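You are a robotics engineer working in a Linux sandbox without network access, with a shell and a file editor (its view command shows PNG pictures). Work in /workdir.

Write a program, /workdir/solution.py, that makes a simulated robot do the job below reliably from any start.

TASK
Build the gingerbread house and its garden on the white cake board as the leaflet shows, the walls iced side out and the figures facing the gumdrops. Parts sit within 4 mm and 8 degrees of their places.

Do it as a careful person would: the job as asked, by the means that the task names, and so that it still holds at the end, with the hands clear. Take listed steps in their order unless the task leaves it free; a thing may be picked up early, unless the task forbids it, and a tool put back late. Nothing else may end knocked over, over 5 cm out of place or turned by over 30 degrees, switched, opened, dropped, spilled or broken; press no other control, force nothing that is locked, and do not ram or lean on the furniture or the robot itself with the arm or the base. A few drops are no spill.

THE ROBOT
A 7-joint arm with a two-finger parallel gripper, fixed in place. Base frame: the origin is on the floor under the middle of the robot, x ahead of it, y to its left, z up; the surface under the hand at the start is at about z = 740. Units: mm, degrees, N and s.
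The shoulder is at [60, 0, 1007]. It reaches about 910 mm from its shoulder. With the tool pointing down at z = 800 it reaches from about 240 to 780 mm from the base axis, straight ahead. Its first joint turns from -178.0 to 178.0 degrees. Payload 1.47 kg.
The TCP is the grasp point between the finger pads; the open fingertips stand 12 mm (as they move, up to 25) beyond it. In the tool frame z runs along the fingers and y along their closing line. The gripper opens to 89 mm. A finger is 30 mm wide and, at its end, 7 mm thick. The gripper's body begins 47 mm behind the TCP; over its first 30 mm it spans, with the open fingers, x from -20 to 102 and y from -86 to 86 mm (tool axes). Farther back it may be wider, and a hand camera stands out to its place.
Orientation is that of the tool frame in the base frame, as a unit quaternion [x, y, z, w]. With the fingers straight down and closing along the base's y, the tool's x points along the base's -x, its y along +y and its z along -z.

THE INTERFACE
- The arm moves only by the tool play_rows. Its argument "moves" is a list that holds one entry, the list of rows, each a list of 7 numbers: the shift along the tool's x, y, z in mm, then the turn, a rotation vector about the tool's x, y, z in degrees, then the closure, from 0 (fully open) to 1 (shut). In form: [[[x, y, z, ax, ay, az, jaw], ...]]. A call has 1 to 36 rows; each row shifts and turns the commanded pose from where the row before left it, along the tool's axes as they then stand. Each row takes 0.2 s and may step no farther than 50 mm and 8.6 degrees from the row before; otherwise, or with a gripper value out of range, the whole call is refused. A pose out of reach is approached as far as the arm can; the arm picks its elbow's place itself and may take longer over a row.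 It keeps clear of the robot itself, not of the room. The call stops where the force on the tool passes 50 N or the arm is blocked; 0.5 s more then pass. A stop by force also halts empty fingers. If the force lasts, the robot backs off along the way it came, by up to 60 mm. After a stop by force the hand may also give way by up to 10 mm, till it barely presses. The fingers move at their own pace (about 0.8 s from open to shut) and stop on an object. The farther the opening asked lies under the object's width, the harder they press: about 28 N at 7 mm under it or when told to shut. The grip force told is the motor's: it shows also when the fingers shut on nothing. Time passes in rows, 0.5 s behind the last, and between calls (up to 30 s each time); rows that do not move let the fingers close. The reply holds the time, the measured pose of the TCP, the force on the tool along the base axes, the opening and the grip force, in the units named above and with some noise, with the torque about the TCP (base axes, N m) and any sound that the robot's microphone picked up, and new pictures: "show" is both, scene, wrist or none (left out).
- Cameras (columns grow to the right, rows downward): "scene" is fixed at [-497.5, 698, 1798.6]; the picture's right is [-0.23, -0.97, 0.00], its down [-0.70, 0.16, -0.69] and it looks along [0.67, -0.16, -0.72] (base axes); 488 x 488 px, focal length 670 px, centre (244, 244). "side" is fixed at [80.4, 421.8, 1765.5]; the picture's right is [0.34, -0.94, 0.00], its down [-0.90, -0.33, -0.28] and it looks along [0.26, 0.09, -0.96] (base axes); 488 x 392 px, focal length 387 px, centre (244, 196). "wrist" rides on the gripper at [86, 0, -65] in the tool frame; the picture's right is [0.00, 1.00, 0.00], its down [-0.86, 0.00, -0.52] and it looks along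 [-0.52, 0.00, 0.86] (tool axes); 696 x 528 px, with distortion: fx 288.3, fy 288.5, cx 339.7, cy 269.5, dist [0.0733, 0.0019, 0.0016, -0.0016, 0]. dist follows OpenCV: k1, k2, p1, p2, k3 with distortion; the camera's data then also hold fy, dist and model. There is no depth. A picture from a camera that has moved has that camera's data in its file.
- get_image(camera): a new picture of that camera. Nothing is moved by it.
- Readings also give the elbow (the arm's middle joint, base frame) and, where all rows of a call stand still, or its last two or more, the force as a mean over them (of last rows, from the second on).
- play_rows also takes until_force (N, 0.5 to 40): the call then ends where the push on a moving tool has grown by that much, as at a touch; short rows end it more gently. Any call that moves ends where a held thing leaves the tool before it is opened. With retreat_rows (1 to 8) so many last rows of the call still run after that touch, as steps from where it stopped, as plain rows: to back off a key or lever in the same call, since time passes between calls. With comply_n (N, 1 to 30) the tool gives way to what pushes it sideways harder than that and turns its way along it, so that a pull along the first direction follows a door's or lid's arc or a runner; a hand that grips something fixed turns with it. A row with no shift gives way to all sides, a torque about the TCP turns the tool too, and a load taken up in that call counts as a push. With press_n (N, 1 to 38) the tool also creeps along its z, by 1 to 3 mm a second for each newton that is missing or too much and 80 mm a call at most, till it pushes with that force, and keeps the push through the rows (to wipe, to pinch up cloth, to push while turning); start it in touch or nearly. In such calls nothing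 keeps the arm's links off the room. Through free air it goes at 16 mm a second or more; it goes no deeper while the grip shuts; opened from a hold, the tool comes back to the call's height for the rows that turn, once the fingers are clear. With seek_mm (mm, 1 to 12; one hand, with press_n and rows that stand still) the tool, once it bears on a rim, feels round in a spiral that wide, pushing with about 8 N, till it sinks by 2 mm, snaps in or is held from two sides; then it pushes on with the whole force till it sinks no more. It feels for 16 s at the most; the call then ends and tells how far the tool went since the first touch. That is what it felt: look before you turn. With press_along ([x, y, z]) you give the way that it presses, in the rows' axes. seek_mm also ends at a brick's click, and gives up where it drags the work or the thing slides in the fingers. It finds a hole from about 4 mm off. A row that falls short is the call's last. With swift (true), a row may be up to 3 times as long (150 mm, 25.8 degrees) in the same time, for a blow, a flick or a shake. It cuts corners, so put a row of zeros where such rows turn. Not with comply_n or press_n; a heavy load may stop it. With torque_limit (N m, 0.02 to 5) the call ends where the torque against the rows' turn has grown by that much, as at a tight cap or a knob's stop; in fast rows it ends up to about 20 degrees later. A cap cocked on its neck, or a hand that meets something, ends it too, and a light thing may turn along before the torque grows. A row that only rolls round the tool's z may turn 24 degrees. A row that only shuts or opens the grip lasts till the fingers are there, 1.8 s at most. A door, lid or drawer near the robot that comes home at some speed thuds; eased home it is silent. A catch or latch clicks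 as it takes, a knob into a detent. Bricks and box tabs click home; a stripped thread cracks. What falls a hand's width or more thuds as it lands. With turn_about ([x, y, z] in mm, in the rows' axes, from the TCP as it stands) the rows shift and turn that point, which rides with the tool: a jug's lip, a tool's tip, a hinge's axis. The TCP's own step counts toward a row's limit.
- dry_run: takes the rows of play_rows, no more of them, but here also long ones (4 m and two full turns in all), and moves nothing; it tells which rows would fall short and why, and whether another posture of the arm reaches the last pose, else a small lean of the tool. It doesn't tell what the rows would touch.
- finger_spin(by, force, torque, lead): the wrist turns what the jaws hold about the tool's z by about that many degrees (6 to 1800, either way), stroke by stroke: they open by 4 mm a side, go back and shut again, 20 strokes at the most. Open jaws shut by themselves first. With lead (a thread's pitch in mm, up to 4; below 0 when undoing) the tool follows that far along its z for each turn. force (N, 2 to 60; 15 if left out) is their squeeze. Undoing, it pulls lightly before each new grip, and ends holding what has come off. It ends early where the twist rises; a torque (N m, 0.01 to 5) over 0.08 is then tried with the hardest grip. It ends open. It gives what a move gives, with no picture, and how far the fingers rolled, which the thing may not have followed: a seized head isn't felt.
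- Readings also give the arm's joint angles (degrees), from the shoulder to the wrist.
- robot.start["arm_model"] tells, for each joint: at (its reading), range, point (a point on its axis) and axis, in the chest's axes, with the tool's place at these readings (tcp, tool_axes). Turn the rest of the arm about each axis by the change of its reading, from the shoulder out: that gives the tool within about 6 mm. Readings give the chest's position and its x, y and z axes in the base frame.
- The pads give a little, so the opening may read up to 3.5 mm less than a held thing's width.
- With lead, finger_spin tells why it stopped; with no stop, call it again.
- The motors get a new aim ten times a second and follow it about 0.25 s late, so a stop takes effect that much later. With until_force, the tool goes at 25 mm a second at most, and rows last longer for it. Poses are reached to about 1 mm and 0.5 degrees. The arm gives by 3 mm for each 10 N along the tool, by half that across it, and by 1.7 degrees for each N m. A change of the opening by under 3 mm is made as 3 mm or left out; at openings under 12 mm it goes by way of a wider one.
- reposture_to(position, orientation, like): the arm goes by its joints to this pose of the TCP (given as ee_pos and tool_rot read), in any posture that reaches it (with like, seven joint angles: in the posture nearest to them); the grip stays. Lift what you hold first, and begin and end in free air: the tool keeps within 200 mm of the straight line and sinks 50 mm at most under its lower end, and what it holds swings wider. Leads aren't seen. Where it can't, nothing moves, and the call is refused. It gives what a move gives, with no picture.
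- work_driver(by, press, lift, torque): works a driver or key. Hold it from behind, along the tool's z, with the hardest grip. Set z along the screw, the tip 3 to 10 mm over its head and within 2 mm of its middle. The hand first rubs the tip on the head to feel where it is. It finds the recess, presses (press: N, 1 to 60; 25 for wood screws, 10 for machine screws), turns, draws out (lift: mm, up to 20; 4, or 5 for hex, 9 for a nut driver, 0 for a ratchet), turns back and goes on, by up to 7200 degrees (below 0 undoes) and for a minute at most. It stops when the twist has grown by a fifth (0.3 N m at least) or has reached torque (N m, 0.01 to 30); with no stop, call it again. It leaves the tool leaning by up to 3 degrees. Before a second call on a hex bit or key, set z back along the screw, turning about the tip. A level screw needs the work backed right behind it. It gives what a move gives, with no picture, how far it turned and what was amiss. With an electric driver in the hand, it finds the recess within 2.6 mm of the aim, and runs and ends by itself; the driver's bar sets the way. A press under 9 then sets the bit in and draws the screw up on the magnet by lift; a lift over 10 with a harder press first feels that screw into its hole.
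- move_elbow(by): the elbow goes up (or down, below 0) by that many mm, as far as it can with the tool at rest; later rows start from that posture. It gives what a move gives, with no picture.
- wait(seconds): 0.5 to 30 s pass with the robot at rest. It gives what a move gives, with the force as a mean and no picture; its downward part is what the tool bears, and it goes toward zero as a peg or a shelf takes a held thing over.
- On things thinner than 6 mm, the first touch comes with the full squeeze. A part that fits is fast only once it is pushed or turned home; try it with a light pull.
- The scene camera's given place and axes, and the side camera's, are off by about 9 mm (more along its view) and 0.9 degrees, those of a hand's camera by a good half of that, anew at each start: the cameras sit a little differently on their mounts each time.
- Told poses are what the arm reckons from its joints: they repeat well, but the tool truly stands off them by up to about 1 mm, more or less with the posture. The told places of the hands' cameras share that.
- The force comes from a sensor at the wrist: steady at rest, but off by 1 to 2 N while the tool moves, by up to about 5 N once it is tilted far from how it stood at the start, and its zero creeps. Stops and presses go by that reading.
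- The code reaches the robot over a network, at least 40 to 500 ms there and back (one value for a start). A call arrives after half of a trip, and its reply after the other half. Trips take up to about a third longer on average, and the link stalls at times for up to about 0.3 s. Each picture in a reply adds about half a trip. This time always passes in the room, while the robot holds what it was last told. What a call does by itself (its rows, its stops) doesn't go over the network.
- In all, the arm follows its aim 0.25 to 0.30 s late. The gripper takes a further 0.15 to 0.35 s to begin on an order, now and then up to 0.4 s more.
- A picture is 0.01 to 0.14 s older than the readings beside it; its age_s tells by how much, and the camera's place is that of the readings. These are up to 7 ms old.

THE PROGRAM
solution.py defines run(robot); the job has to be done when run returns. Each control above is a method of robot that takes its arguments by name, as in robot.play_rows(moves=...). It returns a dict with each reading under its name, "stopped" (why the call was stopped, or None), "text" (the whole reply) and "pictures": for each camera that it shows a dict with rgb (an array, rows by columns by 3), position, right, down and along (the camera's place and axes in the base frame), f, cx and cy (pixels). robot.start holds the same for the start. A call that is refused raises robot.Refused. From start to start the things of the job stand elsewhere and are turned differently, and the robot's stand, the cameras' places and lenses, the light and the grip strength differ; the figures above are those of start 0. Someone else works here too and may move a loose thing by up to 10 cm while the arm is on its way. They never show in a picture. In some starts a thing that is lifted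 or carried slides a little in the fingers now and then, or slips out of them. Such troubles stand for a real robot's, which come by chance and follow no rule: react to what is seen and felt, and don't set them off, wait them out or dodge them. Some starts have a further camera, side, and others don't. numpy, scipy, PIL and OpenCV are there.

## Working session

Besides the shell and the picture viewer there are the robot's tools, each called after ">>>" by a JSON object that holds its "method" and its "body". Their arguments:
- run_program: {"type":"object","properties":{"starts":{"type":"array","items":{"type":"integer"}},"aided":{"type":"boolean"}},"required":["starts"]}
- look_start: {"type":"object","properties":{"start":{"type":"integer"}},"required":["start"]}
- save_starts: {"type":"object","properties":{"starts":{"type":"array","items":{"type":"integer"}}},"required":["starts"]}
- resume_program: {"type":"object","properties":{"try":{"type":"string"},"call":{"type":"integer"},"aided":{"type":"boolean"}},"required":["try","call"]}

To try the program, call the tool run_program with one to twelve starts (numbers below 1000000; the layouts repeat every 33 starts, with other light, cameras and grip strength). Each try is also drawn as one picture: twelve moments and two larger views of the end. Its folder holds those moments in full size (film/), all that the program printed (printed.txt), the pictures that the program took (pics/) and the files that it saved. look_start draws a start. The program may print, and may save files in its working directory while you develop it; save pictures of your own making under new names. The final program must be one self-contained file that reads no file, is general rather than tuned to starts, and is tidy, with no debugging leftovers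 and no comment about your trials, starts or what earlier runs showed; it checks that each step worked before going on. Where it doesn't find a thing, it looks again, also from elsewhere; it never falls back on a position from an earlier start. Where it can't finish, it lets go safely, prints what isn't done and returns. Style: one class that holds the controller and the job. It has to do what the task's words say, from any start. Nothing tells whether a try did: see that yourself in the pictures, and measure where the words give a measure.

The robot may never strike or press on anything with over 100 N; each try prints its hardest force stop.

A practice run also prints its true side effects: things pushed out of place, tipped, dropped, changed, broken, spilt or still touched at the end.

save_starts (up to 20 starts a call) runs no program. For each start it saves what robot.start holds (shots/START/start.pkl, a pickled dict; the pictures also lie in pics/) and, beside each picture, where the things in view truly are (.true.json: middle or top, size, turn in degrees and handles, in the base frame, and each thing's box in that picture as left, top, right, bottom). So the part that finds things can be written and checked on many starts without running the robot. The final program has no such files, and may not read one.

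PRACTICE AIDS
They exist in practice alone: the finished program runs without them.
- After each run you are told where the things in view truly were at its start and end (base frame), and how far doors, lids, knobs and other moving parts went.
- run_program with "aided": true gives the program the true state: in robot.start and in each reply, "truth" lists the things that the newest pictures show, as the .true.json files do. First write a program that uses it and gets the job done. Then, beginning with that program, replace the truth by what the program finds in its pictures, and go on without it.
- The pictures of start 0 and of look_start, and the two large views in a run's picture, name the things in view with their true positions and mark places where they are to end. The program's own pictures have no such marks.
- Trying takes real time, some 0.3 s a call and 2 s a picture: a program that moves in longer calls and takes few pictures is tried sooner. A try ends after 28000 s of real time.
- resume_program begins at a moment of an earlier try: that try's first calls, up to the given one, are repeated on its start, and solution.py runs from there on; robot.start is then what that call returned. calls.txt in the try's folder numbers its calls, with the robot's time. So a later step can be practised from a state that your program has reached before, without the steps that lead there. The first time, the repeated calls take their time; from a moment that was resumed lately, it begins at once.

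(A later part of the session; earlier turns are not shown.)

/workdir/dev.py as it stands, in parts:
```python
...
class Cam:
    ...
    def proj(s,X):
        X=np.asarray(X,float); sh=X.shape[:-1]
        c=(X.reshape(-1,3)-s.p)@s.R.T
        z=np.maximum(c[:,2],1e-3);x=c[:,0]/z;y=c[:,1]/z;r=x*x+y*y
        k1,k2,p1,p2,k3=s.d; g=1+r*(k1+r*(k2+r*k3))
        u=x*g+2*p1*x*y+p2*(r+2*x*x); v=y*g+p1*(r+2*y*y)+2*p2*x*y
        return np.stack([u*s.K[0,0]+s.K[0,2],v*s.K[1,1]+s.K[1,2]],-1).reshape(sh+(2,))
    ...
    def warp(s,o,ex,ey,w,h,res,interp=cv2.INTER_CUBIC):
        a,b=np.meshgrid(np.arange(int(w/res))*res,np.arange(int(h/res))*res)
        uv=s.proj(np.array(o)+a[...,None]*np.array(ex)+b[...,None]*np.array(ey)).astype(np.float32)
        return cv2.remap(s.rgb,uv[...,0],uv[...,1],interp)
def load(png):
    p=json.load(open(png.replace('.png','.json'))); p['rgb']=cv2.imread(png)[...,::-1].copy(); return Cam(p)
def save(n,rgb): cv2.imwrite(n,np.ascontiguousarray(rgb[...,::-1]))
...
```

```bash
cd /workdir; cat > base.py <<'E'
import numpy as np, cv2, pickle
from scipy.spatial.transform import Rotation as Rot
np.set_printoptions(suppress=True,precision=2,linewidth=200)
FLIP=np.diag([1.,-1,-1])
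def rz(a): return Rot.from_euler('z',a,degrees=True).as_matrix()
def ry(a): return Rot.from_euler('y',a,degrees=True).as_matrix()
def rx(a): return Rot.from_euler('x',a,degrees=True).as_matrix()
def T(psi,pitch=0,roll=0):
    """camera side psi; pitch>0 leans the fingers toward the tool's x"""
    return rz(psi)@FLIP@ry(pitch)@rx(roll)
def split(R):
    z=R[:,2]; ax=np.cross([0,0,-1.],z); s=np.linalg.norm(ax)
    sw=ax/s*np.arctan2(s,-z[2]) if s>1e-9 else np.zeros(3)
    x=Rot.from_rotvec(-sw).apply(R[:,0]); return sw,np.degrees(np.arctan2(x[1],x[0]))
def azim(p,R):
    w=p-247*R[:,2]; return np.degrees(np.arctan2(w[1],w[0]-60))
def near(a,b): return b+(a-b+180)%360-180
class B:
    def __init__(s,robot):
        s.r=robot; s.jaw=0.; s.take(robot.start); s.sync(); s.log=[]
    def take(s,rep):
        s.rep=rep; s.mp=np.array(rep['ee_pos'],float); s.mR=Rot.from_quat(rep['tool_rot']).as_matrix(); return rep
    def sync(s): s.p,s.R=s.mp.copy(),s.mR.copy()
    def rows(s,q,Q,step=45,turn=8):
        q=np.array(q,float)
        s0,a0=split(s.R); s1,a1=split(Q)
        a0=near(a0,azim(s.p,s.R)-s.rep['joint angles'][6]); a1=near(a1,azim(q,Q))
        n=int(max(1,np.ceil(np.linalg.norm(q-s.p)/step),np.ceil(np.hypot(a1-a0,np.degrees(np.linalg.norm(s1-s0)))*1.05/turn)))
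        p,R=s.p,s.R; out=[]
        for i in range(1,n+1):
            t=i/n; p2=s.p+(q-s.p)*t; R2=Rot.from_rotvec(s0+(s1-s0)*t).as_matrix()@rz(a0+(a1-a0)*t)@FLIP
            out.append([*map(float,R.T@(p2-p)),*map(float,np.degrees(Rot.from_matrix(R.T@R2).as_rotvec())),s.jaw]); p,R=p2,R2
        return out
    def say(s,tag):
        r=s.rep
        print(tag,'cmd',s.p,'err',s.mp-s.p,np.degrees(Rot.from_matrix(s.mR@s.R.T).as_rotvec()),'F',r['wrist_force'],'M',r['moment'],'gap',r['finger_gap'],r['grip_force'],'q',np.round(r['joint angles']),'t',r['time'],r['stopped'] or '')
        extra=[l for l in r['text'].split('\n') if l.split(':')[0] not in ('time','ee_pos','tool_rot','wrist_force','moment','finger_gap','grip_force','joint angles','elbow','chest position','chest axes','mean force')]
        if extra: print('    ',extra)
    def go(s,p,R=None,gap=None,show=None,step=45,turn=8,still=0,**kw):
        if gap is not None: s.jaw=float(np.clip(1-gap/88.8,0,1))
        R=s.R if R is None else R
        rows=s.rows(p,R,step,turn)+[[0,0,0,0,0,0,s.jaw]]*still
        while rows:
            a=dict(kw)
            if show and len(rows)<=36: a['show']=show
            s.take(s.r.play_rows(moves=[rows[:36]],**a)); rows=rows[36:]
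            if s.rep['stopped']: break
        s.p,s.R=np.array(p,float),R
        s.say('go')
        if s.rep['stopped'] or 'press_n' in kw: s.sync()
        return s.rep
    def grip(s,gap,show=None):
        s.jaw=float(np.clip(1-gap/88.8,0,1))
        s.take(s.r.play_rows(moves=[[[0,0,0,0,0,0,s.jaw]]],**({'show':show} if show else {}))); s.say('grip')
    def look(s,campos,R,tag=''):
        p=np.array(campos)-R@np.array([86,0,-65.])
        r=s.go(p,R,still=3,show='wrist'); s.keep(tag); return r
    def aim(s,target,psi,tilt,dist,tag=''):
        R=T(psi,31-tilt); al=R@np.array([-0.52,0,0.855]); return s.look(np.array(target)-al*dist,R,tag)
    def keep(s,tag):
        s.log.append((tag,s.rep)); pickle.dump(s.log,open('log.pkl','wb'))
E
cat base.py > solution.py; cat >> solution.py <<'E'
def run(robot):
    b=B(robot)
    b.go([450,0,1050],T(-100))
    c=[450,30,756]
    b.aim(c,-90,31,260,'b'); b.aim(c,-90,10,170,'b'); b.aim(c,-140,31,200,'b')
    b.aim(c,0,20,200,'b'); b.aim(c,0,0,170,'b');b.go([450,30,1050]); b.aim(c,90,20,250,'b'); b.aim(c,140,31,190,'b'); b.aim(c,140,5,160,'b')
    b.go([450,30,1050])
    b.aim([475,362,810],140,50,190,'g'); b.aim([475,362,810],100,31,170,'g'); b.aim([545,362,820],0,55,160,'g'); b.aim([500,362,820],-90,31,190,'g')
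    b.go([450,300,1050]); b.aim([475,228,790],-130,50,160,'t');  b.aim([360,320,790],-140,50,160,'f'); b.aim([360,320,790],0,20,220,'f')
    b.go([450,0,1050],T(-90))
    b.aim([442,-220,765],-90,5,150,'s'); b.aim([442,-220,765],90,55,150,'s'); b.aim([442,-220,765],-130,55,150,'s'); b.aim([369,-220,765],90,45,150,'s')
    b.aim([340,-320,765],90,55,140,'d'); b.aim([340,-320,765],0,10,140,'d');b.aim([340,-320,765],-90,55,140,'d')
    b.go([450,-200,1000]); b.aim([525,-115,750],90,10,150,'y'); b.aim([525,-115,750],140,45,150,'y')
E
```

```text
(no output)
```

>>> {"method": "run_program", "body": {"starts": [6]}}

```text
start 6: the program ran to its end; ended at 107 s after 31 calls; force stops 1, the hardest at 52 N; side effects: none; picture: runs/007_start6/film.png
truly, at the start (base frame, mm): slotted cake board middle [460.0, 30.0, 748.0], turned -90.0 degrees; back gable middle [545.0, 362.0, 804.0], turned -90.0 degrees; door gable middle [475.0, 362.0, 804.0], turned -90.0 degrees; gingerbread wall middle [405.0, 384.0, 779.0], turned -90.0 degrees; gingerbread wall middle [405.0, 256.0, 779.0], turned -90.0 degrees; gingerbread tree middle [545.0, 228.0, 786.0], turned -90.0 degrees; gingerbread tree middle [475.0, 228.0, 786.0], turned -90.0 degrees; gingerbread man middle [340.0, 270.0, 779.0], turned -90.0 degrees; gingerbread snowman middle [340.0, 370.0, 780.0], turned -90.0 degrees; roof slab middle [532.0, -220.0, 767.0], turned -90.0 degrees; roof slab middle [442.0, -220.0, 767.0], turned -90.0 degrees; long candy stick middle [369.0, -220.0, 768.0], turned 0.0 degrees; short candy stick middle [545.0, -355.0, 775.0], turned 90.0 degrees; short candy stick middle [497.0, -355.0, 775.0], turned 90.0 degrees; short candy stick middle [449.0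, -355.0, 775.0], turned 90.0 degrees; short candy stick middle [401.0, -355.0, 775.0], turned 90.0 degrees
truly, at the end (base frame, mm): slotted cake board middle [460.0, 30.0, 748.0], turned -90.0 degrees; back gable middle [371.0, 334.0, 802.0], turned -83.0 degrees; door gable middle [315.0, 327.0, 803.0], turned -83.0 degrees; gingerbread wall middle [251.0, 340.0, 779.0], turned -83.0 degrees; gingerbread wall middle [272.0, 214.0, 779.0], turned -83.0 degrees; gingerbread tree middle [406.0, 203.0, 785.0], turned -83.0 degrees; gingerbread tree middle [337.0, 194.0, 785.0], turned -83.0 degrees; gingerbread man middle [199.0, 219.0, 779.0], turned -83.0 degrees; gingerbread snowman middle [189.0, 319.0, 780.0], turned -83.0 degrees; roof slab middle [532.0, -220.0, 767.0], turned -90.0 degrees; roof slab middle [442.0, -220.0, 767.0], turned -90.0 degrees; long candy stick middle [369.0, -220.0, 768.0], turned 0.0 degrees; short candy stick middle [545.0, -355.0, 775.0], turned 90.0 degrees; short candy stick middle [497.0, -355.0, 775.0], turned 90.0 degrees; short candy stick middle [449.0, -355.0, 775.0], turned 90.0 degrees; short candy stick middle [401.0, -355.0, 775.0], turned 90.0 degrees
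5, -0.03] gap 88.8 0.1 q [-148.   -6.  126.  142.  -36.   29.  -80.] t 72.0 
     ["joints allow a turn about the tool's z of: [330.0, -100.0]", 'stops so far: 1, the hardest at 52 N']
go cmd [ 430.16 -234.11  826.04] err [ 0.44 -1.09 -2.54] [ 0.13 -0.27  0.06] F [0.2, -0.2, 0.4] M [0.01, 0.04, 0.02] gap 88.8 0.0 q [-158.  -23.  113.  131.   57.   58.   47.] t 79.3 
     ["joints allow a turn about the tool's z of: [130.0, -220.0]", 'stops so far: 1, the hardest at 52 N']
go cmd [ 369.   -212.46  828.31] err [-0.1  -1.24 -2.91] [ 0.03 -0.48  0.06] F [0.2, 0.0, 0.4] M [0.02, 0.02, -0.01] gap 88.8 0.1 q [-148.   14.  116.  151.  -45.   35.  -86.] t 86.6 
     ["joints allow a turn about the tool's z of: [270.0, -100.0]", 'stops so far: 1, the hardest at 52 N']
go cmd [ 340.   -309.81  820.34] err [ 0.3  -1.19 -3.14] [-0.   -0.46  0.18] F [0.3, -0.1, 0.3] M [0.04, 0.04, -0.02] gap 88.8 0.1 q [-148.   -1.  102.  150.  -51.   19.  -89.] t 88.5 
     ["joints allow a turn about the tool's z of: [350.0, -80.0]", 'stops so far: 1, the hardest at 52 N']
go cmd [ 308.07 -320.    811.34] err [ 0.63 -1.1  -2.94] [0.09 0.02 0.13] F [0.1, 0.1, 0.5] M [-0.03, 0.05, -0.01] gap 88.8 0.0 q [-147.   20.   85.  152.   -3.   17.  -61.] t 92.4 
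     ["joints allow a turn about the tool's z of: [270.0, -160.0]", 'stops so far: 1, the hardest at 52 N']
go cmd [ 340.   -330.19  820.34] err [ 0.4  -1.81 -3.24] [ 0.24 -0.25  0.03] F [-0.4, -0.2, 0.4] M [0.0, -0.06, -0.02] gap 88.8 0.0 q [-94.  26.  41. 116.  -3.  64.  38.] t 96.3 
     ["joints allow a turn about the tool's z of: [150.0, -250.0]", 'stops so far: 1, the hardest at 52 N']
go cmd [ 450. -200. 1000.] err [-1.3 -1.5 -2.5] [ 0.   -0.18  0.05] F [-0.1, -0.4, 0.5] M [0.04, -0.02, -0.01] gap 88.8 0.0 q [-89.   6.  53. 108.  15.  83.  51.] t 98.1 
     ["joints allow a turn about the tool's z of: [120.0, -290.0]", 'stops so far: 1, the hardest at 52 N']
go cmd [ 525.   -145.14  806.18] err [ 0.   -1.26 -1.48] [ 0.28 -0.28  0.19] F [-0.2, -0.1, 0.4] M [-0.01, -0.04, -0.01] gap 88.8 0.2 q [-85.  50.  68. 114. -31.  56. -93.] t 104.1 
     ["joints allow a turn about the tool's z of: [300.0, -100.0]", 'stops so far: 1, the hardest at 52 N']
go cmd [ 519.22 -110.15  813.31] err [-0.62 -1.05 -1.61] [ 0.2  -0.    0.08] F [0.2, -0.1, 0.7] M [0.02, 0.05, -0.01] gap 88.8 0.1 q [ -85.   32.   73.  134.  -64.   40. -106.] t 107.0 
     ["joints allow a turn about the tool's z of: [310.0, -70.0]", 'stops so far: 1, the hardest at 52 N']
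```

```bash
cd /workdir; grep -v "joints allow" runs/007_start6/printed.txt | cut -c1-260 | sed -n 1,19p; grep -v "^go" runs/007_start6/printed.txt | sort | uniq | awk 'length>110' | head -5
```

```text
go cmd [ 450.    0. 1050.] err [-0.3 -0.2  0. ] [0.01 0.16 0.1 ] F [-0.3, 0.2, 0.3] M [-0.01, -0.03, 0.01] gap 88.8 0.0 q [-21. -18.  18. 121.   6.  77.  95.] t 2.8 
go cmd [450.  -19.2 913.3] err [ 0.2 -0.3 -0.3] [-0.16 -0.    0.16] F [0.1, -0.1, 0.2] M [0.02, 0.01, 0.01] gap 88.8 0.0 q [-20. -12.  17. 138.   4.  53.  84.] t 4.8 
go cmd [450.    56.55 831.87] err [ 0.   -0.35 -0.27] [ 0.14 -0.17 -0.05] F [0.1, 0.1, 0.2] M [-0.01, 0.02, 0.0] gap 88.8 0.1 q [-16.   4.  33. 138. -30.  49. 129.] t 6.7 
go cmd [436.21  18.43 862.  ] err [-0.01 -0.23  0.3 ] [ 0.04 -0.11 -0.23] F [0.0, 0.0, 0.1] M [0.01, -0.01, 0.0] gap 88.8 0.1 q [-21.  -9.  23. 145.   5.  44. 139.] t 9.5 
go cmd [447.44  30.   863.49] err [-0.84 -0.4  -0.29] [ 0.13  0.09 -0.1 ] F [0.1, 0.0, 0.5] M [0.0, 0.02, 0.0] gap 88.8 0.0 q [ -2. -13.   7. 153.   2.  29.   4.] t 14.6 
go cmd [410.67  30.   826.11] err [-0.17 -0.4  -0.31] [ 0.14  0.04 -0.08] F [0.1, 0.1, 0.6] M [-0.02, 0.06, -0.01] gap 88.8 0.0 q [-10. -13.  18. 176.   0. -14.   8.] t 16.5 
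go cmd [ 450.   30. 1050.] err [-1.3 -0.6 -0.1] [0.11 0.04 0.03] F [0.3, 0.5, 0.8] M [-0.08, 0.09, -0.03] gap 88.8 0.0 q [ -0. -41.   5. 150.   2.  40.   4.] t 18.4 
go cmd [450.    44.81 910.41] err [-0.8  -0.31 -0.21] [-0.21 -0.08 -0.01] F [0.0, -0.2, 0.3] M [0.01, -0.01, 0.01] gap 88.8 0.1 q [ 25. -12. -23. 139.   8.  52. -92.] t 22.2 
go cmd [440.19  38.23 853.45] err [-1.19 -0.43  0.05] [-0.11  0.04 -0.13] F [0.0, 0.0, 0.2] M [0.01, 0.0, 0.01] gap 88.8 0.0 q [  29.   -7.  -23.  145.   -4.   42. -131.] t 24.8 
go cmd [476.04   8.15 819.31] err [-0.74 -0.05 -0.31] [ 0.02 -0.06  0.14] F [-0.4, -0.2, 0.2] M [0.03, -0.06, -0.03] gap 88.8 0.1 q [  19.   20.  -27.  118.   24.   68. -162.] t 26.9 
go cmd [ 450.   30. 1050.] err [-1.1 -0.6 -0.1] [-0.07 -0.15 -0.08] F [-0.6, 0.1, 0.1] M [0.01, -0.11, -0.02] gap 88.8 0.1 q [  21.   -0.  -26.  103.   14.   98. -146.] t 28.8 
go cmd [441.42 390.17 897.97] err [-0.82 -0.57 -0.57] [ 0.17 -0.05 -0.04] F [0.3, 0.1, 0.5] M [0.0, 0.06, -0.01] gap 88.8 0.1 q [ 53.  19.  -1. 106. -22.  58. -75.] t 31.8 
go cmd [474.58 364.36 890.35] err [-0.78 -0.86 -0.55] [ 0.09 -0.07  0.23] F [0.0, -0.1, 0.2] M [0.02, -0.01, 0.0] gap 88.8 0.1 q [ 44.  20.  -3. 105.   1.  56. -60.] t 34.2 
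go cmd [571.65 362.   886.73] err [-2.55 -2.1  -0.63] [ 0.05 -0.46  0.22] F [-0.3, -0.1, 0.0] M [0.03, -0.06, -0.01] gap 88.8 0.0 q [ 26.  70.  25.  21. -10. 110.  37.] t 39.5 
go cmd [500.   349.2  917.45] err [ 61.    11.2  -26.35] [13.6  17.46 75.36] F [0.0, -0.1, 0.0] M [0.01, -0.01, -0.01] gap 88.8 0.0 q [ 32.  81.  22.  -3. -11. 119.  49.] t 40.8 
go cmd [ 450.  300. 1050.] err [ 132.1   43.1 -128.7] [13.6  17.46 75.36] F [-0.4, 0.1, -0.4] M [0.0, -0.06, 0.01] gap 88.8 0.1 q [ 24.  65.  22.  25.  -8. 109.  49.] t 42.0 
go cmd [461.68 212.12 858.8 ] err [139.62 131.28 -94.9 ] [12.56 14.46 79.59] F [-2.1, -0.7, 3.9] M [-0.02, -0.07, -0.02] gap 89.1 0.1 q [17. 77. 20. 31.  7. 93. 77.] t 43.9 stopped in row 7: the force on the tool passed its limit at 52 N (the readings are from
go cmd [344.12 306.68 858.8 ] err [-0.12 -1.28 -1.6 ] [ 0.13 -0.2   0.1 ] F [1.4, 0.2, 1.5] M [0.06, 0.03, -0.06] gap 88.8 0.1 q [ -61.   28.  104.  149.  -61.   32. -128.] t 53.2 
go cmd [364.39 320.   916.26] err [-1.09 -1.7  -2.46] [-0.01 -0.25  0.11] F [0.5, 0.0, 0.4] M [0.0, 0.06, 0.0] gap 88.8 0.0 q [-83.   9. 134. 135. -22.  46.  65.] t 60.3 
     ["joints allow a turn about the tool's z of: [100.0, -260.0]", 'stops so far: 1, the hardest at 52 N', 'stopped in row 7: the force on the tool passed its limit at 52 N (the readings are from after the stop); the commanded pose is now the measured one']
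     ['out of reach, approached as far as the arm can: row 2 (row 2: the arm is stretched; short by 35.0 mm and 0.0 degrees)', "joints allow a turn about the tool's z of: [130.0, -230.0]"]
     ['out of reach, approached as far as the arm can: row 3 (row 3: joint 4 at its end (1 is at the shoulder); short by 7.0 mm and 7.0 degrees)', "joints allow a turn about the tool's z of: [120.0, -220.0]"]
```

View /workdir/runs/007_start6/film.png

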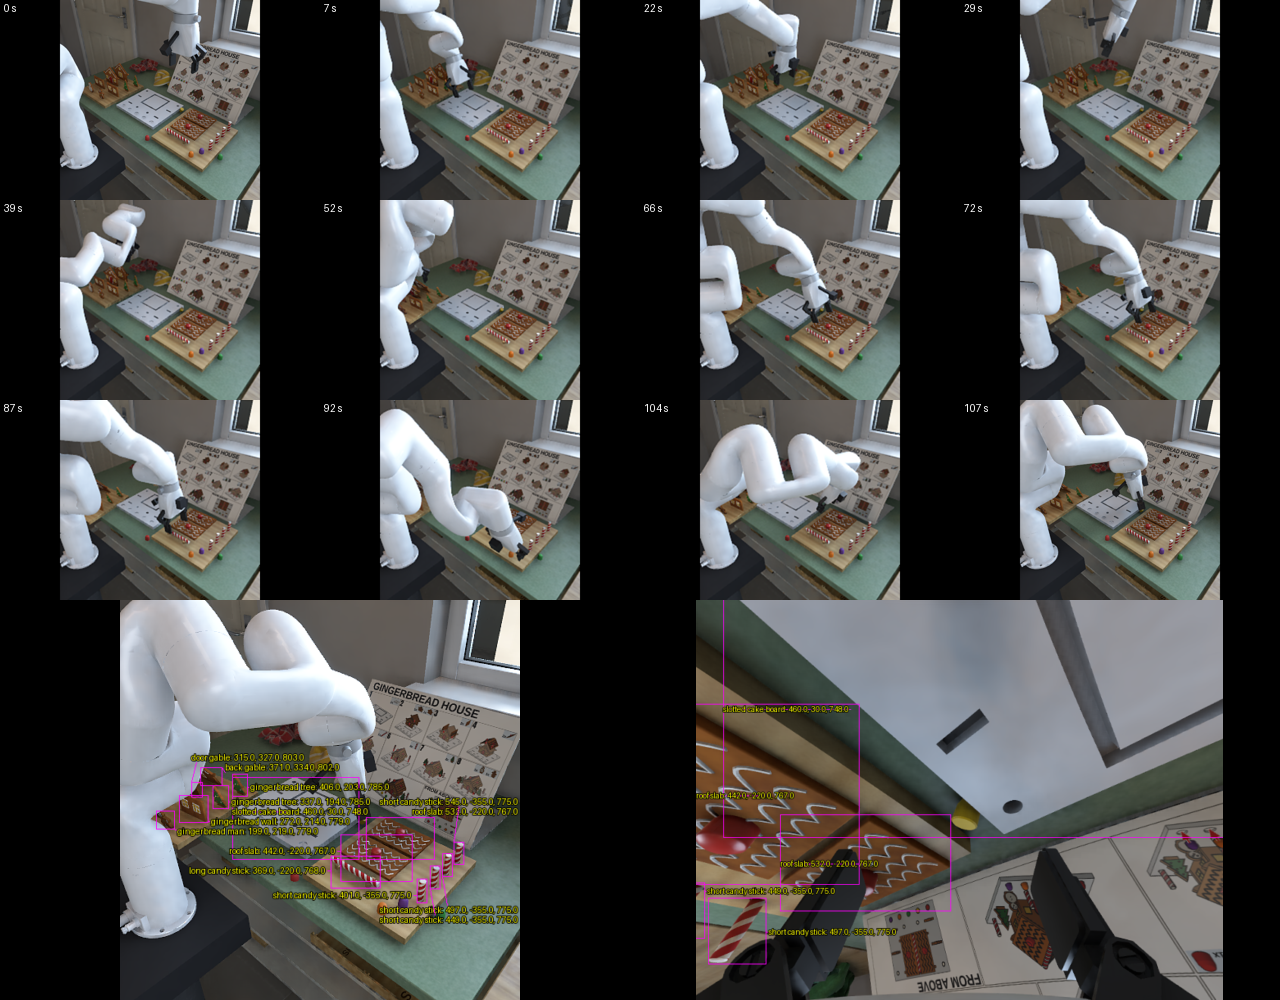

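```bash
cd /workdir; cat > fit.py <<'E'
from dev import *
from scipy.optimize import least_squares
from scipy.ndimage import map_coordinates
def poly(pts,step=3.,closed=True,inset=1.):
    pts=np.asarray(pts,float); P=[];T=[]
    for a,b in zip(pts,np.roll(pts,-1,0)) if closed else zip(pts[:-1],pts[1:]):
        L=np.linalg.norm(b-a); n=max(1,int((L-2*inset)/step)); t=inset+(np.arange(n)+.5)/n*(L-2*inset)
        P.append(a+np.outer(t/L,b-a)); T.append(np.tile((b-a)/L,(n,1)))
    return np.vstack(P),np.vstack(T)
def rect(x,y,w,h,z): return [(x-w/2,y-h/2,z),(x+w/2,y-h/2,z),(x+w/2,y+h/2,z),(x-w/2,y+h/2,z)]
def circ(x,y,r,z,n=16):
    a=np.arange(n)/n*2*np.pi
    return np.c_[x+r*np.cos(a),y+r*np.sin(a),np.full(n,z)],np.c_[-np.sin(a),np.cos(a),0*a]
def find(img,uv,nrm,reach,sign):
    s=np.arange(-reach-1,reach+1.01,.5); tg=nrm[:,::-1]*[1,-1]
    v=0
    for o in (-1,0,1):
        q=uv[:,None]+s[None,:,None]*nrm[:,None]+o*tg[:,None]
        v=v+cv2.remap(img,q[...,0].astype('f4'),q[...,1].astype('f4'),cv2.INTER_LINEAR)/3
    g=(v[:,2:]-v[:,:-2]); g=g*sign[:,None] if sign is not None else abs(g); s=s[1:-1]
    k=np.argmax(g[:,1:-1]*np.exp(-.5*(s[1:-1]/reach)**2),1)+1; i=np.arange(len(k))
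    a,b,c=g[i,k-1],g[i,k],g[i,k+1]
    return s[k]+.5*np.clip(.5*(a-c)/np.minimum(a-2*b+c,-1e-6),-1,1),b
def fixed(c,e):
    import copy; d=copy.copy(c); d.p=c.p+c.R.T@e[:3]; d.R=Rot.from_rotvec(np.radians(e[3:6])).as_matrix()@c.R; return d
E
cat > t5.py <<'E'
from fit import *
log=pickle.load(open('runs/007_start6/log.pkl','rb'))
cams=[Cam(r['pictures']['wrist']) for t,r in log if t=='b']
names='gx gy0 gy1 ix iy0 iy1 tx ty tw th fx fy fw fh hx hy hr kx ky dp dy dr'.split()
g0=np.array([55.5,-14,94,47.5,-6,86,103,25,27,8,92,-50,27,8,36,-52,6.5,110,90,50,-90,10.2])
def model(g):
    gx,gy0,gy1,ix,iy0,iy1,tx,ty,tw,th,fx,fy,fw,fh,hx,hy,hr,kx,ky,dp,dy,dr=g
    def pl(r,n):
        r=np.array(r,float);P=[];T=[]
        for a,b,m in zip(r,np.roll(r,-1,0),n*2):
            t=(np.arange(m)+1)/(m+1);P.append(a+np.outer(t,b-a));T.append(np.tile((b-a)/np.linalg.norm(b-a),(m,1)))
        return np.vstack(P),np.vstack(T)
    L=[(*pl(rect(0,0,260,220,0),[40,40]),1),(*pl(rect(0,(gy0+gy1)/2,2*gx,gy1-gy0,0),[25,25]),-1),(*pl(rect(0,(iy0+iy1)/2,2*ix,iy1-iy0,0),[25,25]),1)]
    for s in (-1,1):
        L+=[(*pl(rect(s*tx,ty,tw,th,0),[8,3]),-1),(*pl(rect(s*fx,fy,fw,fh,0),[8,3]),-1),(*circ(s*hx,hy,hr,0),-1),(*circ(s*kx,ky,hr,0),-1)]
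    for k in range(-2,3): L.append((*circ(k*dp,dy,dr,0),-1))
    return np.vstack([l[0] for l in L]),np.vstack([l[1]*l[2] for l in L])
def world(P,b,vec=False):
    R=Rot.from_euler('z',b[3],degrees=True).as_matrix(); return P@R.T+(0 if vec else b[:3])
x=np.r_[np.zeros(6),460,30,756,-90,g0,np.zeros(6*len(cams))]; ng=len(g0)
def cam(x,i): return fixed(fixed(cams[i],x[:6]),x[10+ng+6*i:16+ng+6*i])
for reach in (14,9,6,4,3,2,2):
    P,T=model(x[10:10+ng]); obs=[]
    for i in range(len(cams)):
        c=cam(x,i); W=world(P,x[6:10]); uv=c.proj(W); d=c.proj(W+.3*world(T,x[6:10],1))-uv; d/=np.linalg.norm(d,axis=1)[:,None]; n=d[:,::-1]*[1,-1]
        img=cv2.GaussianBlur(c.rgb.astype('f4').mean(2),(0,0),.6)
        off,st=find(img,uv,n,reach,np.ones(len(P)))
        dark=cv2.dilate((cv2.erode((img<60).astype('u1'),np.ones((1,1)))*0),np.ones((9,9)))
        m=np.zeros(img.shape,'u1'); cv2.fillPoly(m,[np.array([(0,528),(0,480),(130,440),(205,320),(232,318),(256,380),(200,500),(500,500),(438,380),(452,318),(485,320),(560,440),(696,480),(696,528)])],1)
        ok=(st>4)&(uv[:,0]>8)&(uv[:,0]<688)&(uv[:,1]>8)&(uv[:,1]<520); ui=uv.astype(int); ok&=m[ui[:,1].clip(0,527),ui[:,0].clip(0,695)]==0
        obs.append((ok,(uv+n*off[:,None])[ok],n[ok]))
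    def res(x):
        W=world(model(x[10:10+ng])[0],x[6:10])
        r=[((cam(x,i).proj(W[ok])-t)*n).sum(1) for i,(ok,t,n) in enumerate(obs)]
        r=np.concatenate(r); s=max(.3,reach/6); r=r/np.sqrt(1+abs(r)/s*.5+(r/s)**2*.2)
        return np.r_[r,(x[10:10+ng]-g0)*(3 if reach>6 else .02),(x[10+ng:].reshape(-1,6)/[.5,.5,.5,.1,.1,.1]).ravel()*(3 if reach>6 else .5)]
    o=least_squares(res,x,max_nfev=6); x=o.x; print(reach,np.median(abs(o.fun)),x[:10])
print(dict(zip(names,x[10:10+ng].round(2).tolist()))); print(x[10+ng:].reshape(-1,6))
np.save('he6.npy',x[:6])
E
python3 t5.py
```

```text
14 0.17961861684592648 [  2.98   1.24  -5.08  -0.06   0.03  -0.19 459.52  29.94 755.76 -90.05]
9 0.09286798651705523 [  3.31   1.18  -4.96  -0.03   0.14  -0.27 459.58  29.93 755.89 -90.17]
6 0.07360830749576713 [  3.36   1.22  -5.09  -0.03   0.14  -0.25 459.62  30.12 756.05 -90.15]
4 0.07076598660953021 [  3.37   1.22  -5.1   -0.03   0.14  -0.25 459.63  30.12 756.06 -90.15]
3 0.0691464262754857 [  3.37   1.21  -5.09  -0.03   0.14  -0.25 459.63  30.12 756.05 -90.15]
2 0.0675361068335271 [  3.36   1.21  -5.08  -0.03   0.14  -0.25 459.63  30.11 756.04 -90.15]
2 0.06659833211739855 [  3.36   1.21  -5.08  -0.03   0.14  -0.25 459.63  30.11 756.03 -90.15]
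{'gx': 55.49, 'gy0': -13.93, 'gy1': 93.97, 'ix': 47.47, 'iy0': -6.07, 'iy1': 85.91, 'tx': 102.93, 'ty': 25.0, 'tw': 27.18, 'th': 8.02, 'fx': 91.95, 'fy': -49.93, 'fw': 27.15, 'fh': 8.03, 'hx': 35.98, 'hy': -51.96, 'hr': 6.42, 'kx': 109.92, 'ky': 87.96, 'dp': 49.94, 'dy': -89.93, 'dr': 10.17}
[[ 0.08 -0.07  0.07  0.08  0.01  0.02]
 [ 0.05  0.05  0.07  0.06  0.    0.01]
 [ 0.01  0.09 -0.12  0.06 -0.02 -0.02]
 [ 0.1  -0.01  0.07 -0.02  0.06  0.03]
 [-0.23 -0.05 -0.05 -0.02  0.07 -0.  ]
 [ 0.25  0.02 -0.17 -0.06 -0.03 -0.  ]
 [-0.16 -0.07  0.12 -0.03 -0.04 -0.01]
 [-0.11  0.03  0.01 -0.07 -0.06 -0.03]]
```

```bash
cd /workdir; cat >> fit.py <<'E'
def grid(im,x0,y1,res,step=10):
    im=np.ascontiguousarray(255*(im/255.)**.75).astype('u1'); ov=im.copy()
    for g in range(int(np.ceil(x0/step))*step,int(x0+im.shape[1]*res),step):
        x=int(round((g-x0)/res)); cv2.line(ov,(x,0),(x,im.shape[0]),(0,255,255)); cv2.putText(im,str(g),(x-8,10),0,0.35,(255,255,0))
    for g in range(int(np.floor(y1/step))*step,int(y1-im.shape[0]*res),-step):
        y=int(round((y1-g)/res)); cv2.line(ov,(0,y),(im.shape[1],y),(0,255,255)); cv2.putText(im,str(g),(0,y+3),0,0.35,(255,255,0))
    return cv2.addWeighted(im,.8,ov,.2,0)
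E
cat > t6.py <<'E'
from fit import *
log=pickle.load(open('runs/007_start6/log.pkl','rb')); e=np.load('he6.npy')
g=[fixed(Cam(r['pictures']['wrist']),e) for t,r in log if t=='g']
res=.17
a=grid(g[0].warp([475-3.5,362+85,746+125],[0,-1,0],[0,0,-1],170,125,res),-85,125,res)
b=grid(g[2].warp([545+3.5,362+85,746+125],[0,-1,0],[0,0,-1],170,125,res),-85,125,res)
c=fixed(load('runs/004_start6/pics/060_wrist.png'),e)
L=[c.warp([x-3.5,y+40,746+85],[0,-1,0],[0,0,-1],80,85,res*1.0) for x,y in ((475,228),(545,228),(340,270),(340,370))]
L=np.hstack([grid(l,-40,85,res) for l in L]); ab=np.hstack([a,b])
save('v/a.png',np.vstack([ab,cv2.copyMakeBorder(L,0,0,0,ab.shape[1]-L.shape[1],0)]))
ims=[cv2.rotate(r['pictures']['wrist']['rgb'],cv2.ROTATE_180) for t,r in log if t in 'sdy']
save('v/b.png',np.vstack([np.hstack(ims[i:i+3]) for i in (0,3,6)]))
E
python3 t6.py
```

```text
(no output)
```

View /workdir/v/a.png

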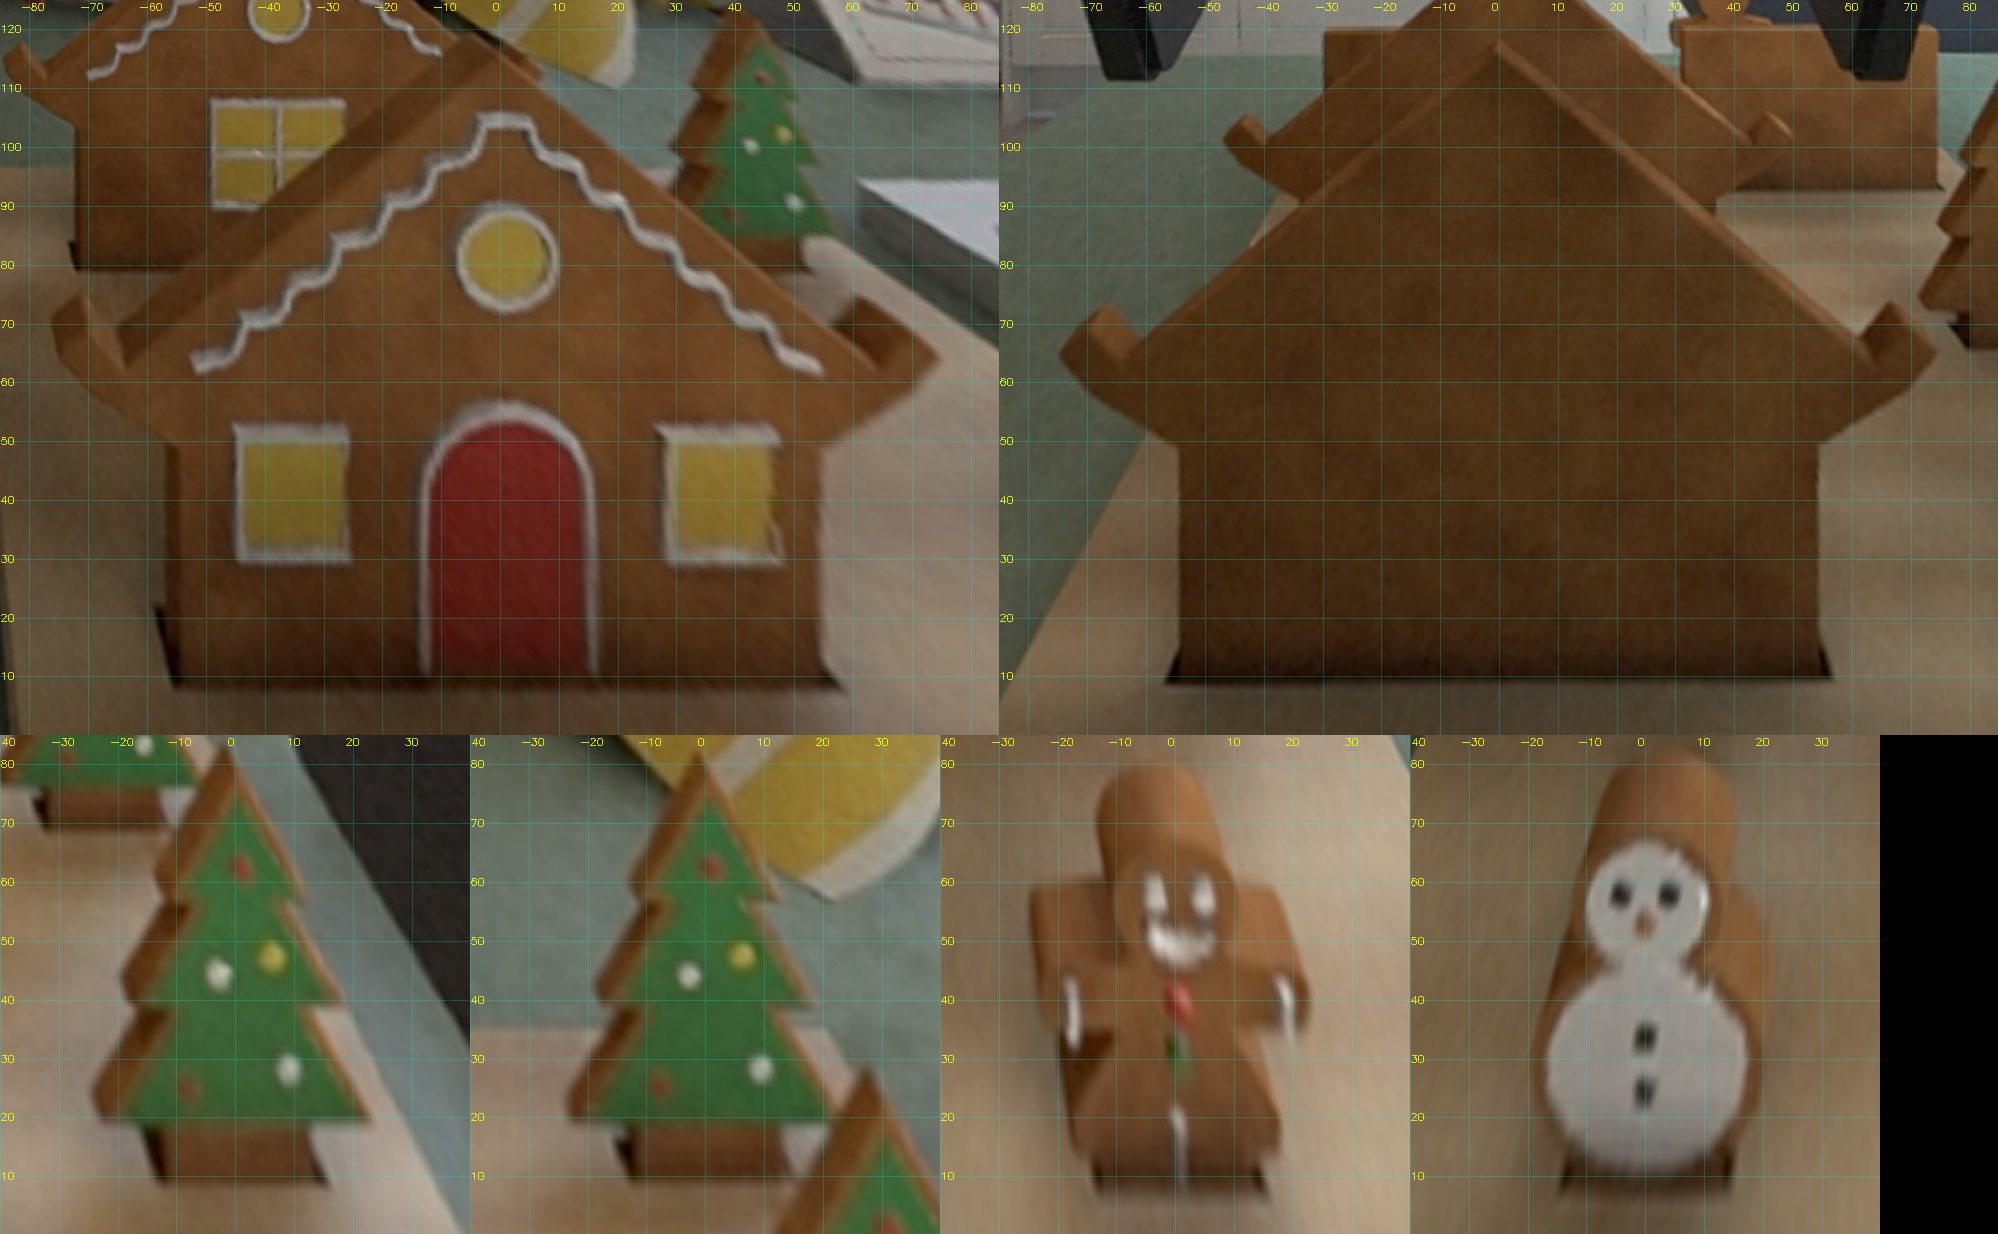

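View /workdir/v/b.png

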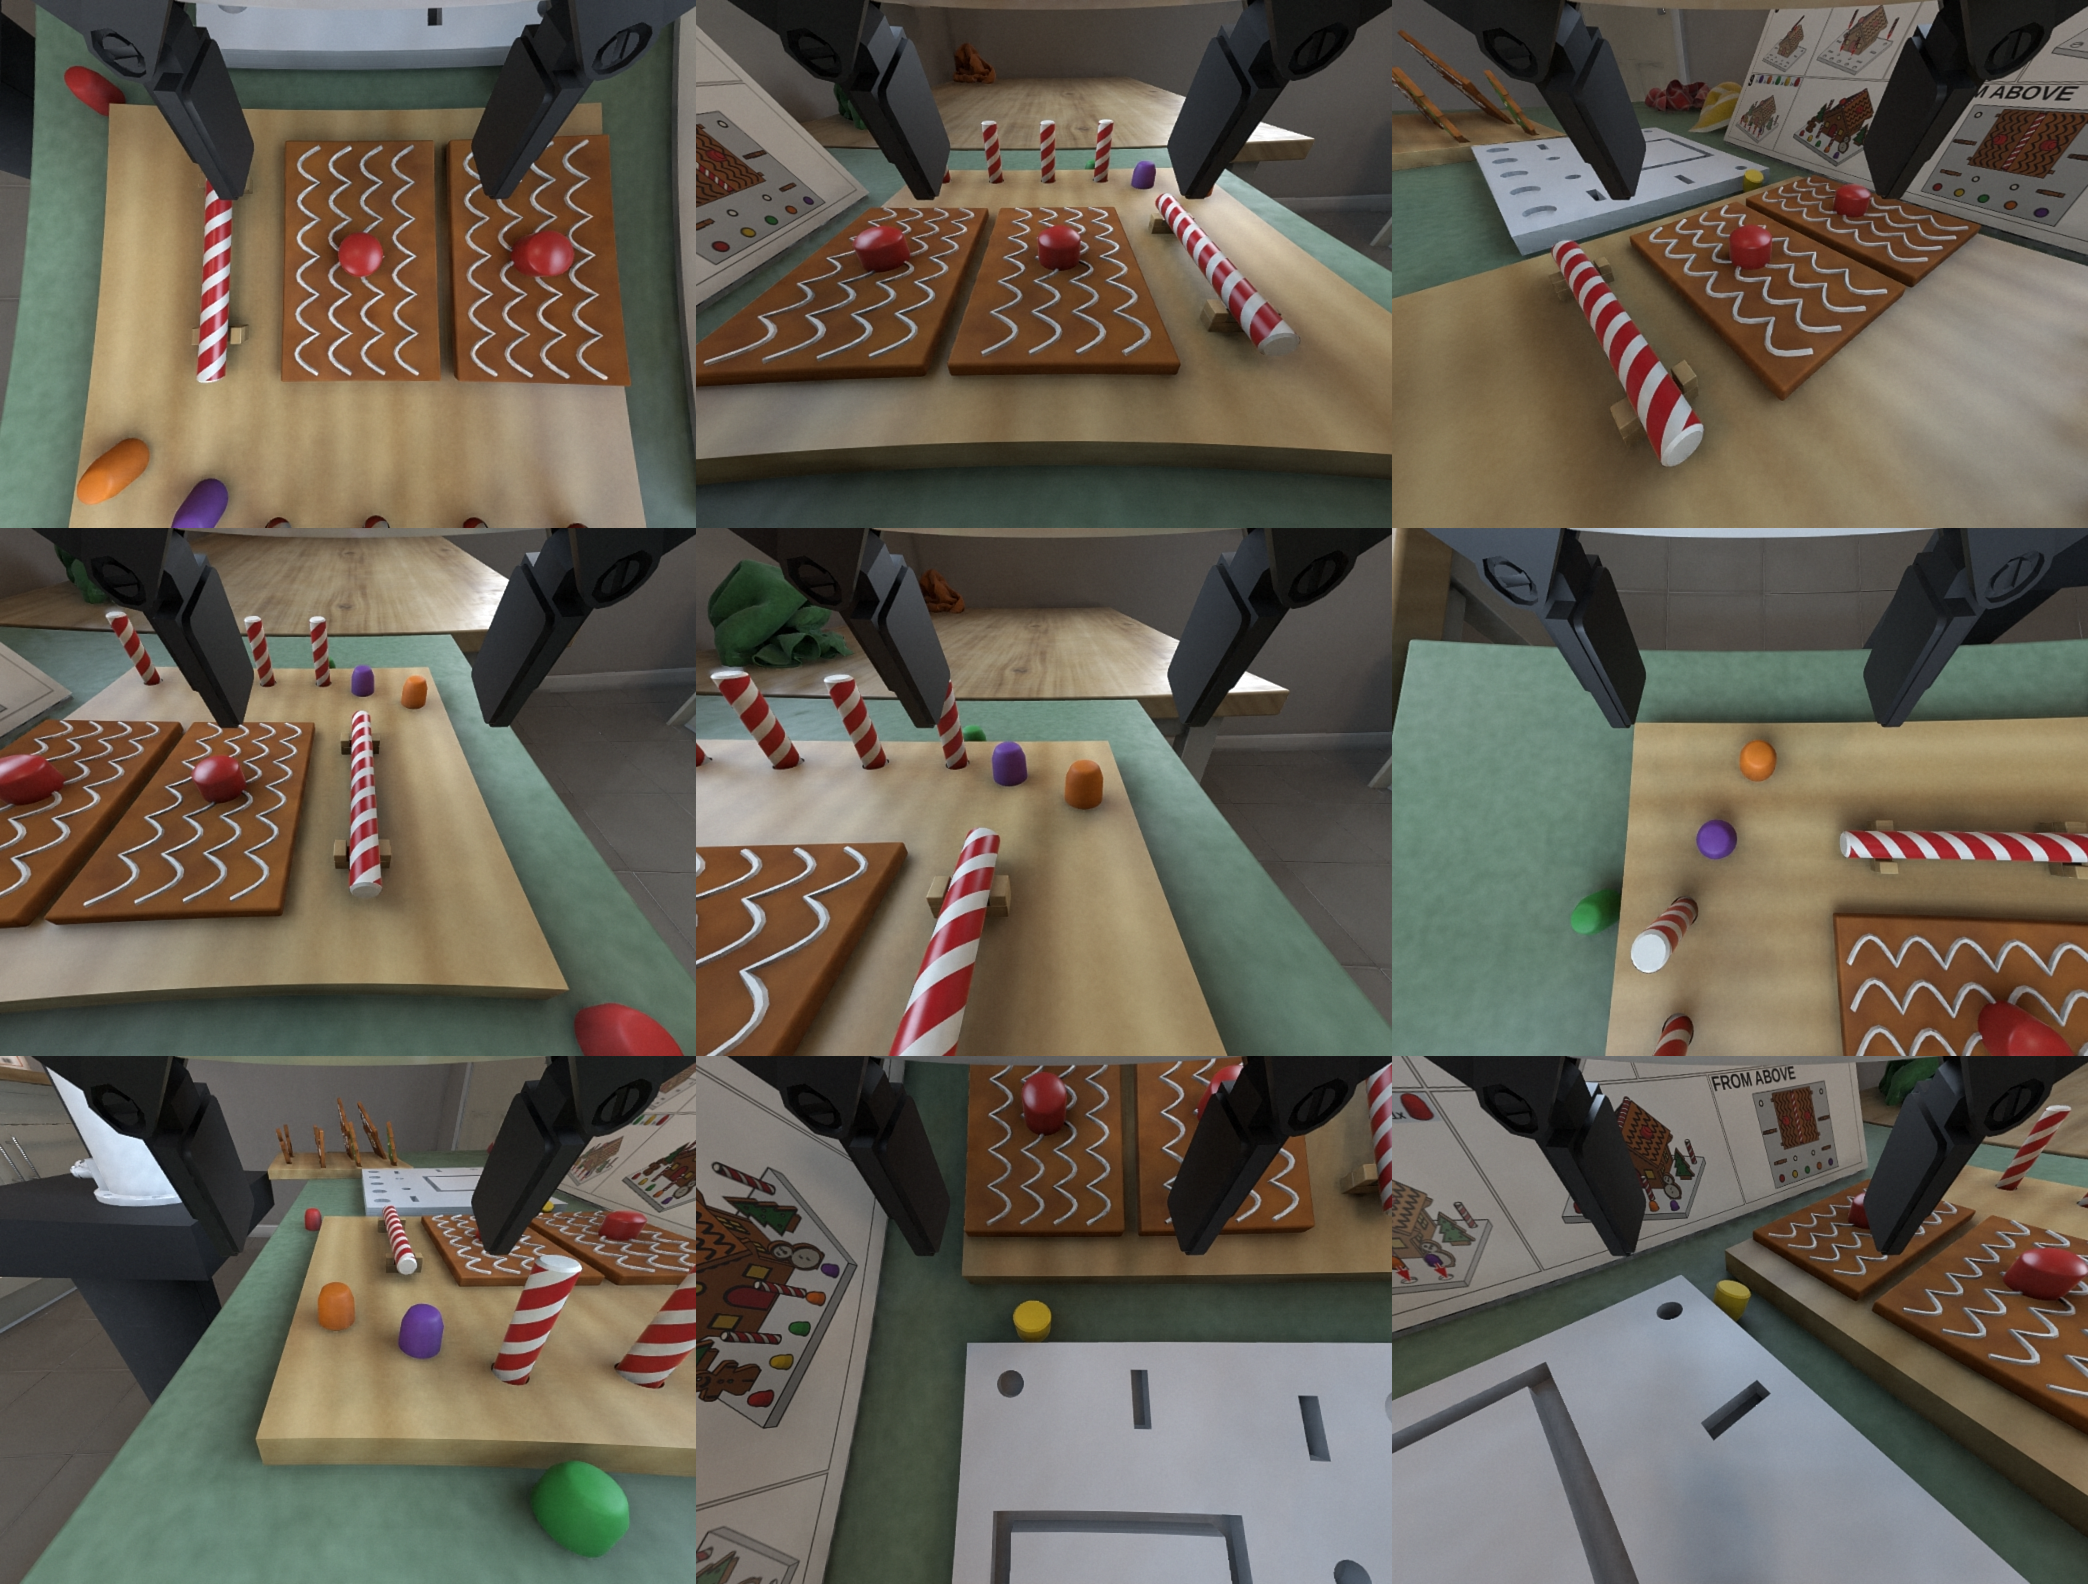

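```bash
cd /workdir; cat > t7.py <<'E'
from fit import *
log=pickle.load(open('runs/007_start6/log.pkl','rb')); e=np.load('he6.npy')
V=[fixed(Cam(r['pictures']['wrist']),e) for t,r in log if t in 'sdy']
def rings(prof,c,ax=(0,0,1)):
    a=np.arange(48)/48*2*np.pi; ax=np.array(ax,float); u=np.cross(ax,[1,0.01,0]);u/=np.linalg.norm(u);v=np.cross(ax,u)
    return np.array([np.array(c)+h*ax+r*(np.outer(np.cos(a),u)+np.outer(np.sin(a),v)) for r,h in prof])
def crop(c,P,size,k,lines):
    uv=c.proj(np.array(P)); o=np.round(uv-size/2)
    M=np.array([[k,0,-k*o[0]],[0,k,-k*o[1]]],float); im=cv2.warpAffine(c.rgb,M,(size*k,size*k),flags=cv2.INTER_CUBIC); im=(255*(im/255.)**.7).astype('u1')
    for L in lines:
        for p in (c.proj(L)-o)*k: cv2.circle(im,(int(p[0]*4),int(p[1]*4)),3,(0,255,255),-1,cv2.LINE_AA,2)
    return cv2.rotate(im,cv2.ROTATE_180)
un=lambda x,y:(695-x,527-y)
pp=tri([V[4],V[5],V[6]],[un(1009-696,763-528),un(1716-1392,839-528),un(421,1331-1056)]); print(pp)
py=tri([V[7],V[8]],[un(1032-696,1320-1056),un(1732-1392,1300-1056)]); print(py)
gum=[(9,0),(9,11),(7.8,16),(5,20)]
r1=[crop(V[i],pp,70,7,[rings(gum,[*pp[:2],756]).reshape(-1,3)]) for i in (4,5,6)]+[crop(V[7],py,70,7,[rings(gum,[*py[:2],760],(0,0,-1)).reshape(-1,3)])]
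kn=[(10,11),(10,20),(6,23)]
r2=[crop(V[i],[442,-220,772],70,7,[rings(kn,[442,-220,756]).reshape(-1,3)]) for i in (0,1,2,3)]
sl=[poly(rect(442,-220,82,128,z),2)[0] for z in (756,762)]
r3=[crop(V[1],[442+41,-220+64,759],70,7,sl),crop(V[1],[442-41,-220+64,759],70,7,sl),crop(V[2],[442-41,-220-64,759],70,7,sl),crop(V[2],[369,-280,768],70,7,[rings([(6,0),(6,10)],[369,-280,768],(0,1,0)).reshape(-1,3)])]
save('v/a.png',np.vstack([np.hstack(r) for r in (r1,r2,r3)]))
E
python3 t7.py
```

```text
[ 366.55 -339.18  765.03]
[ 537.98 -112.26  751.06]
```

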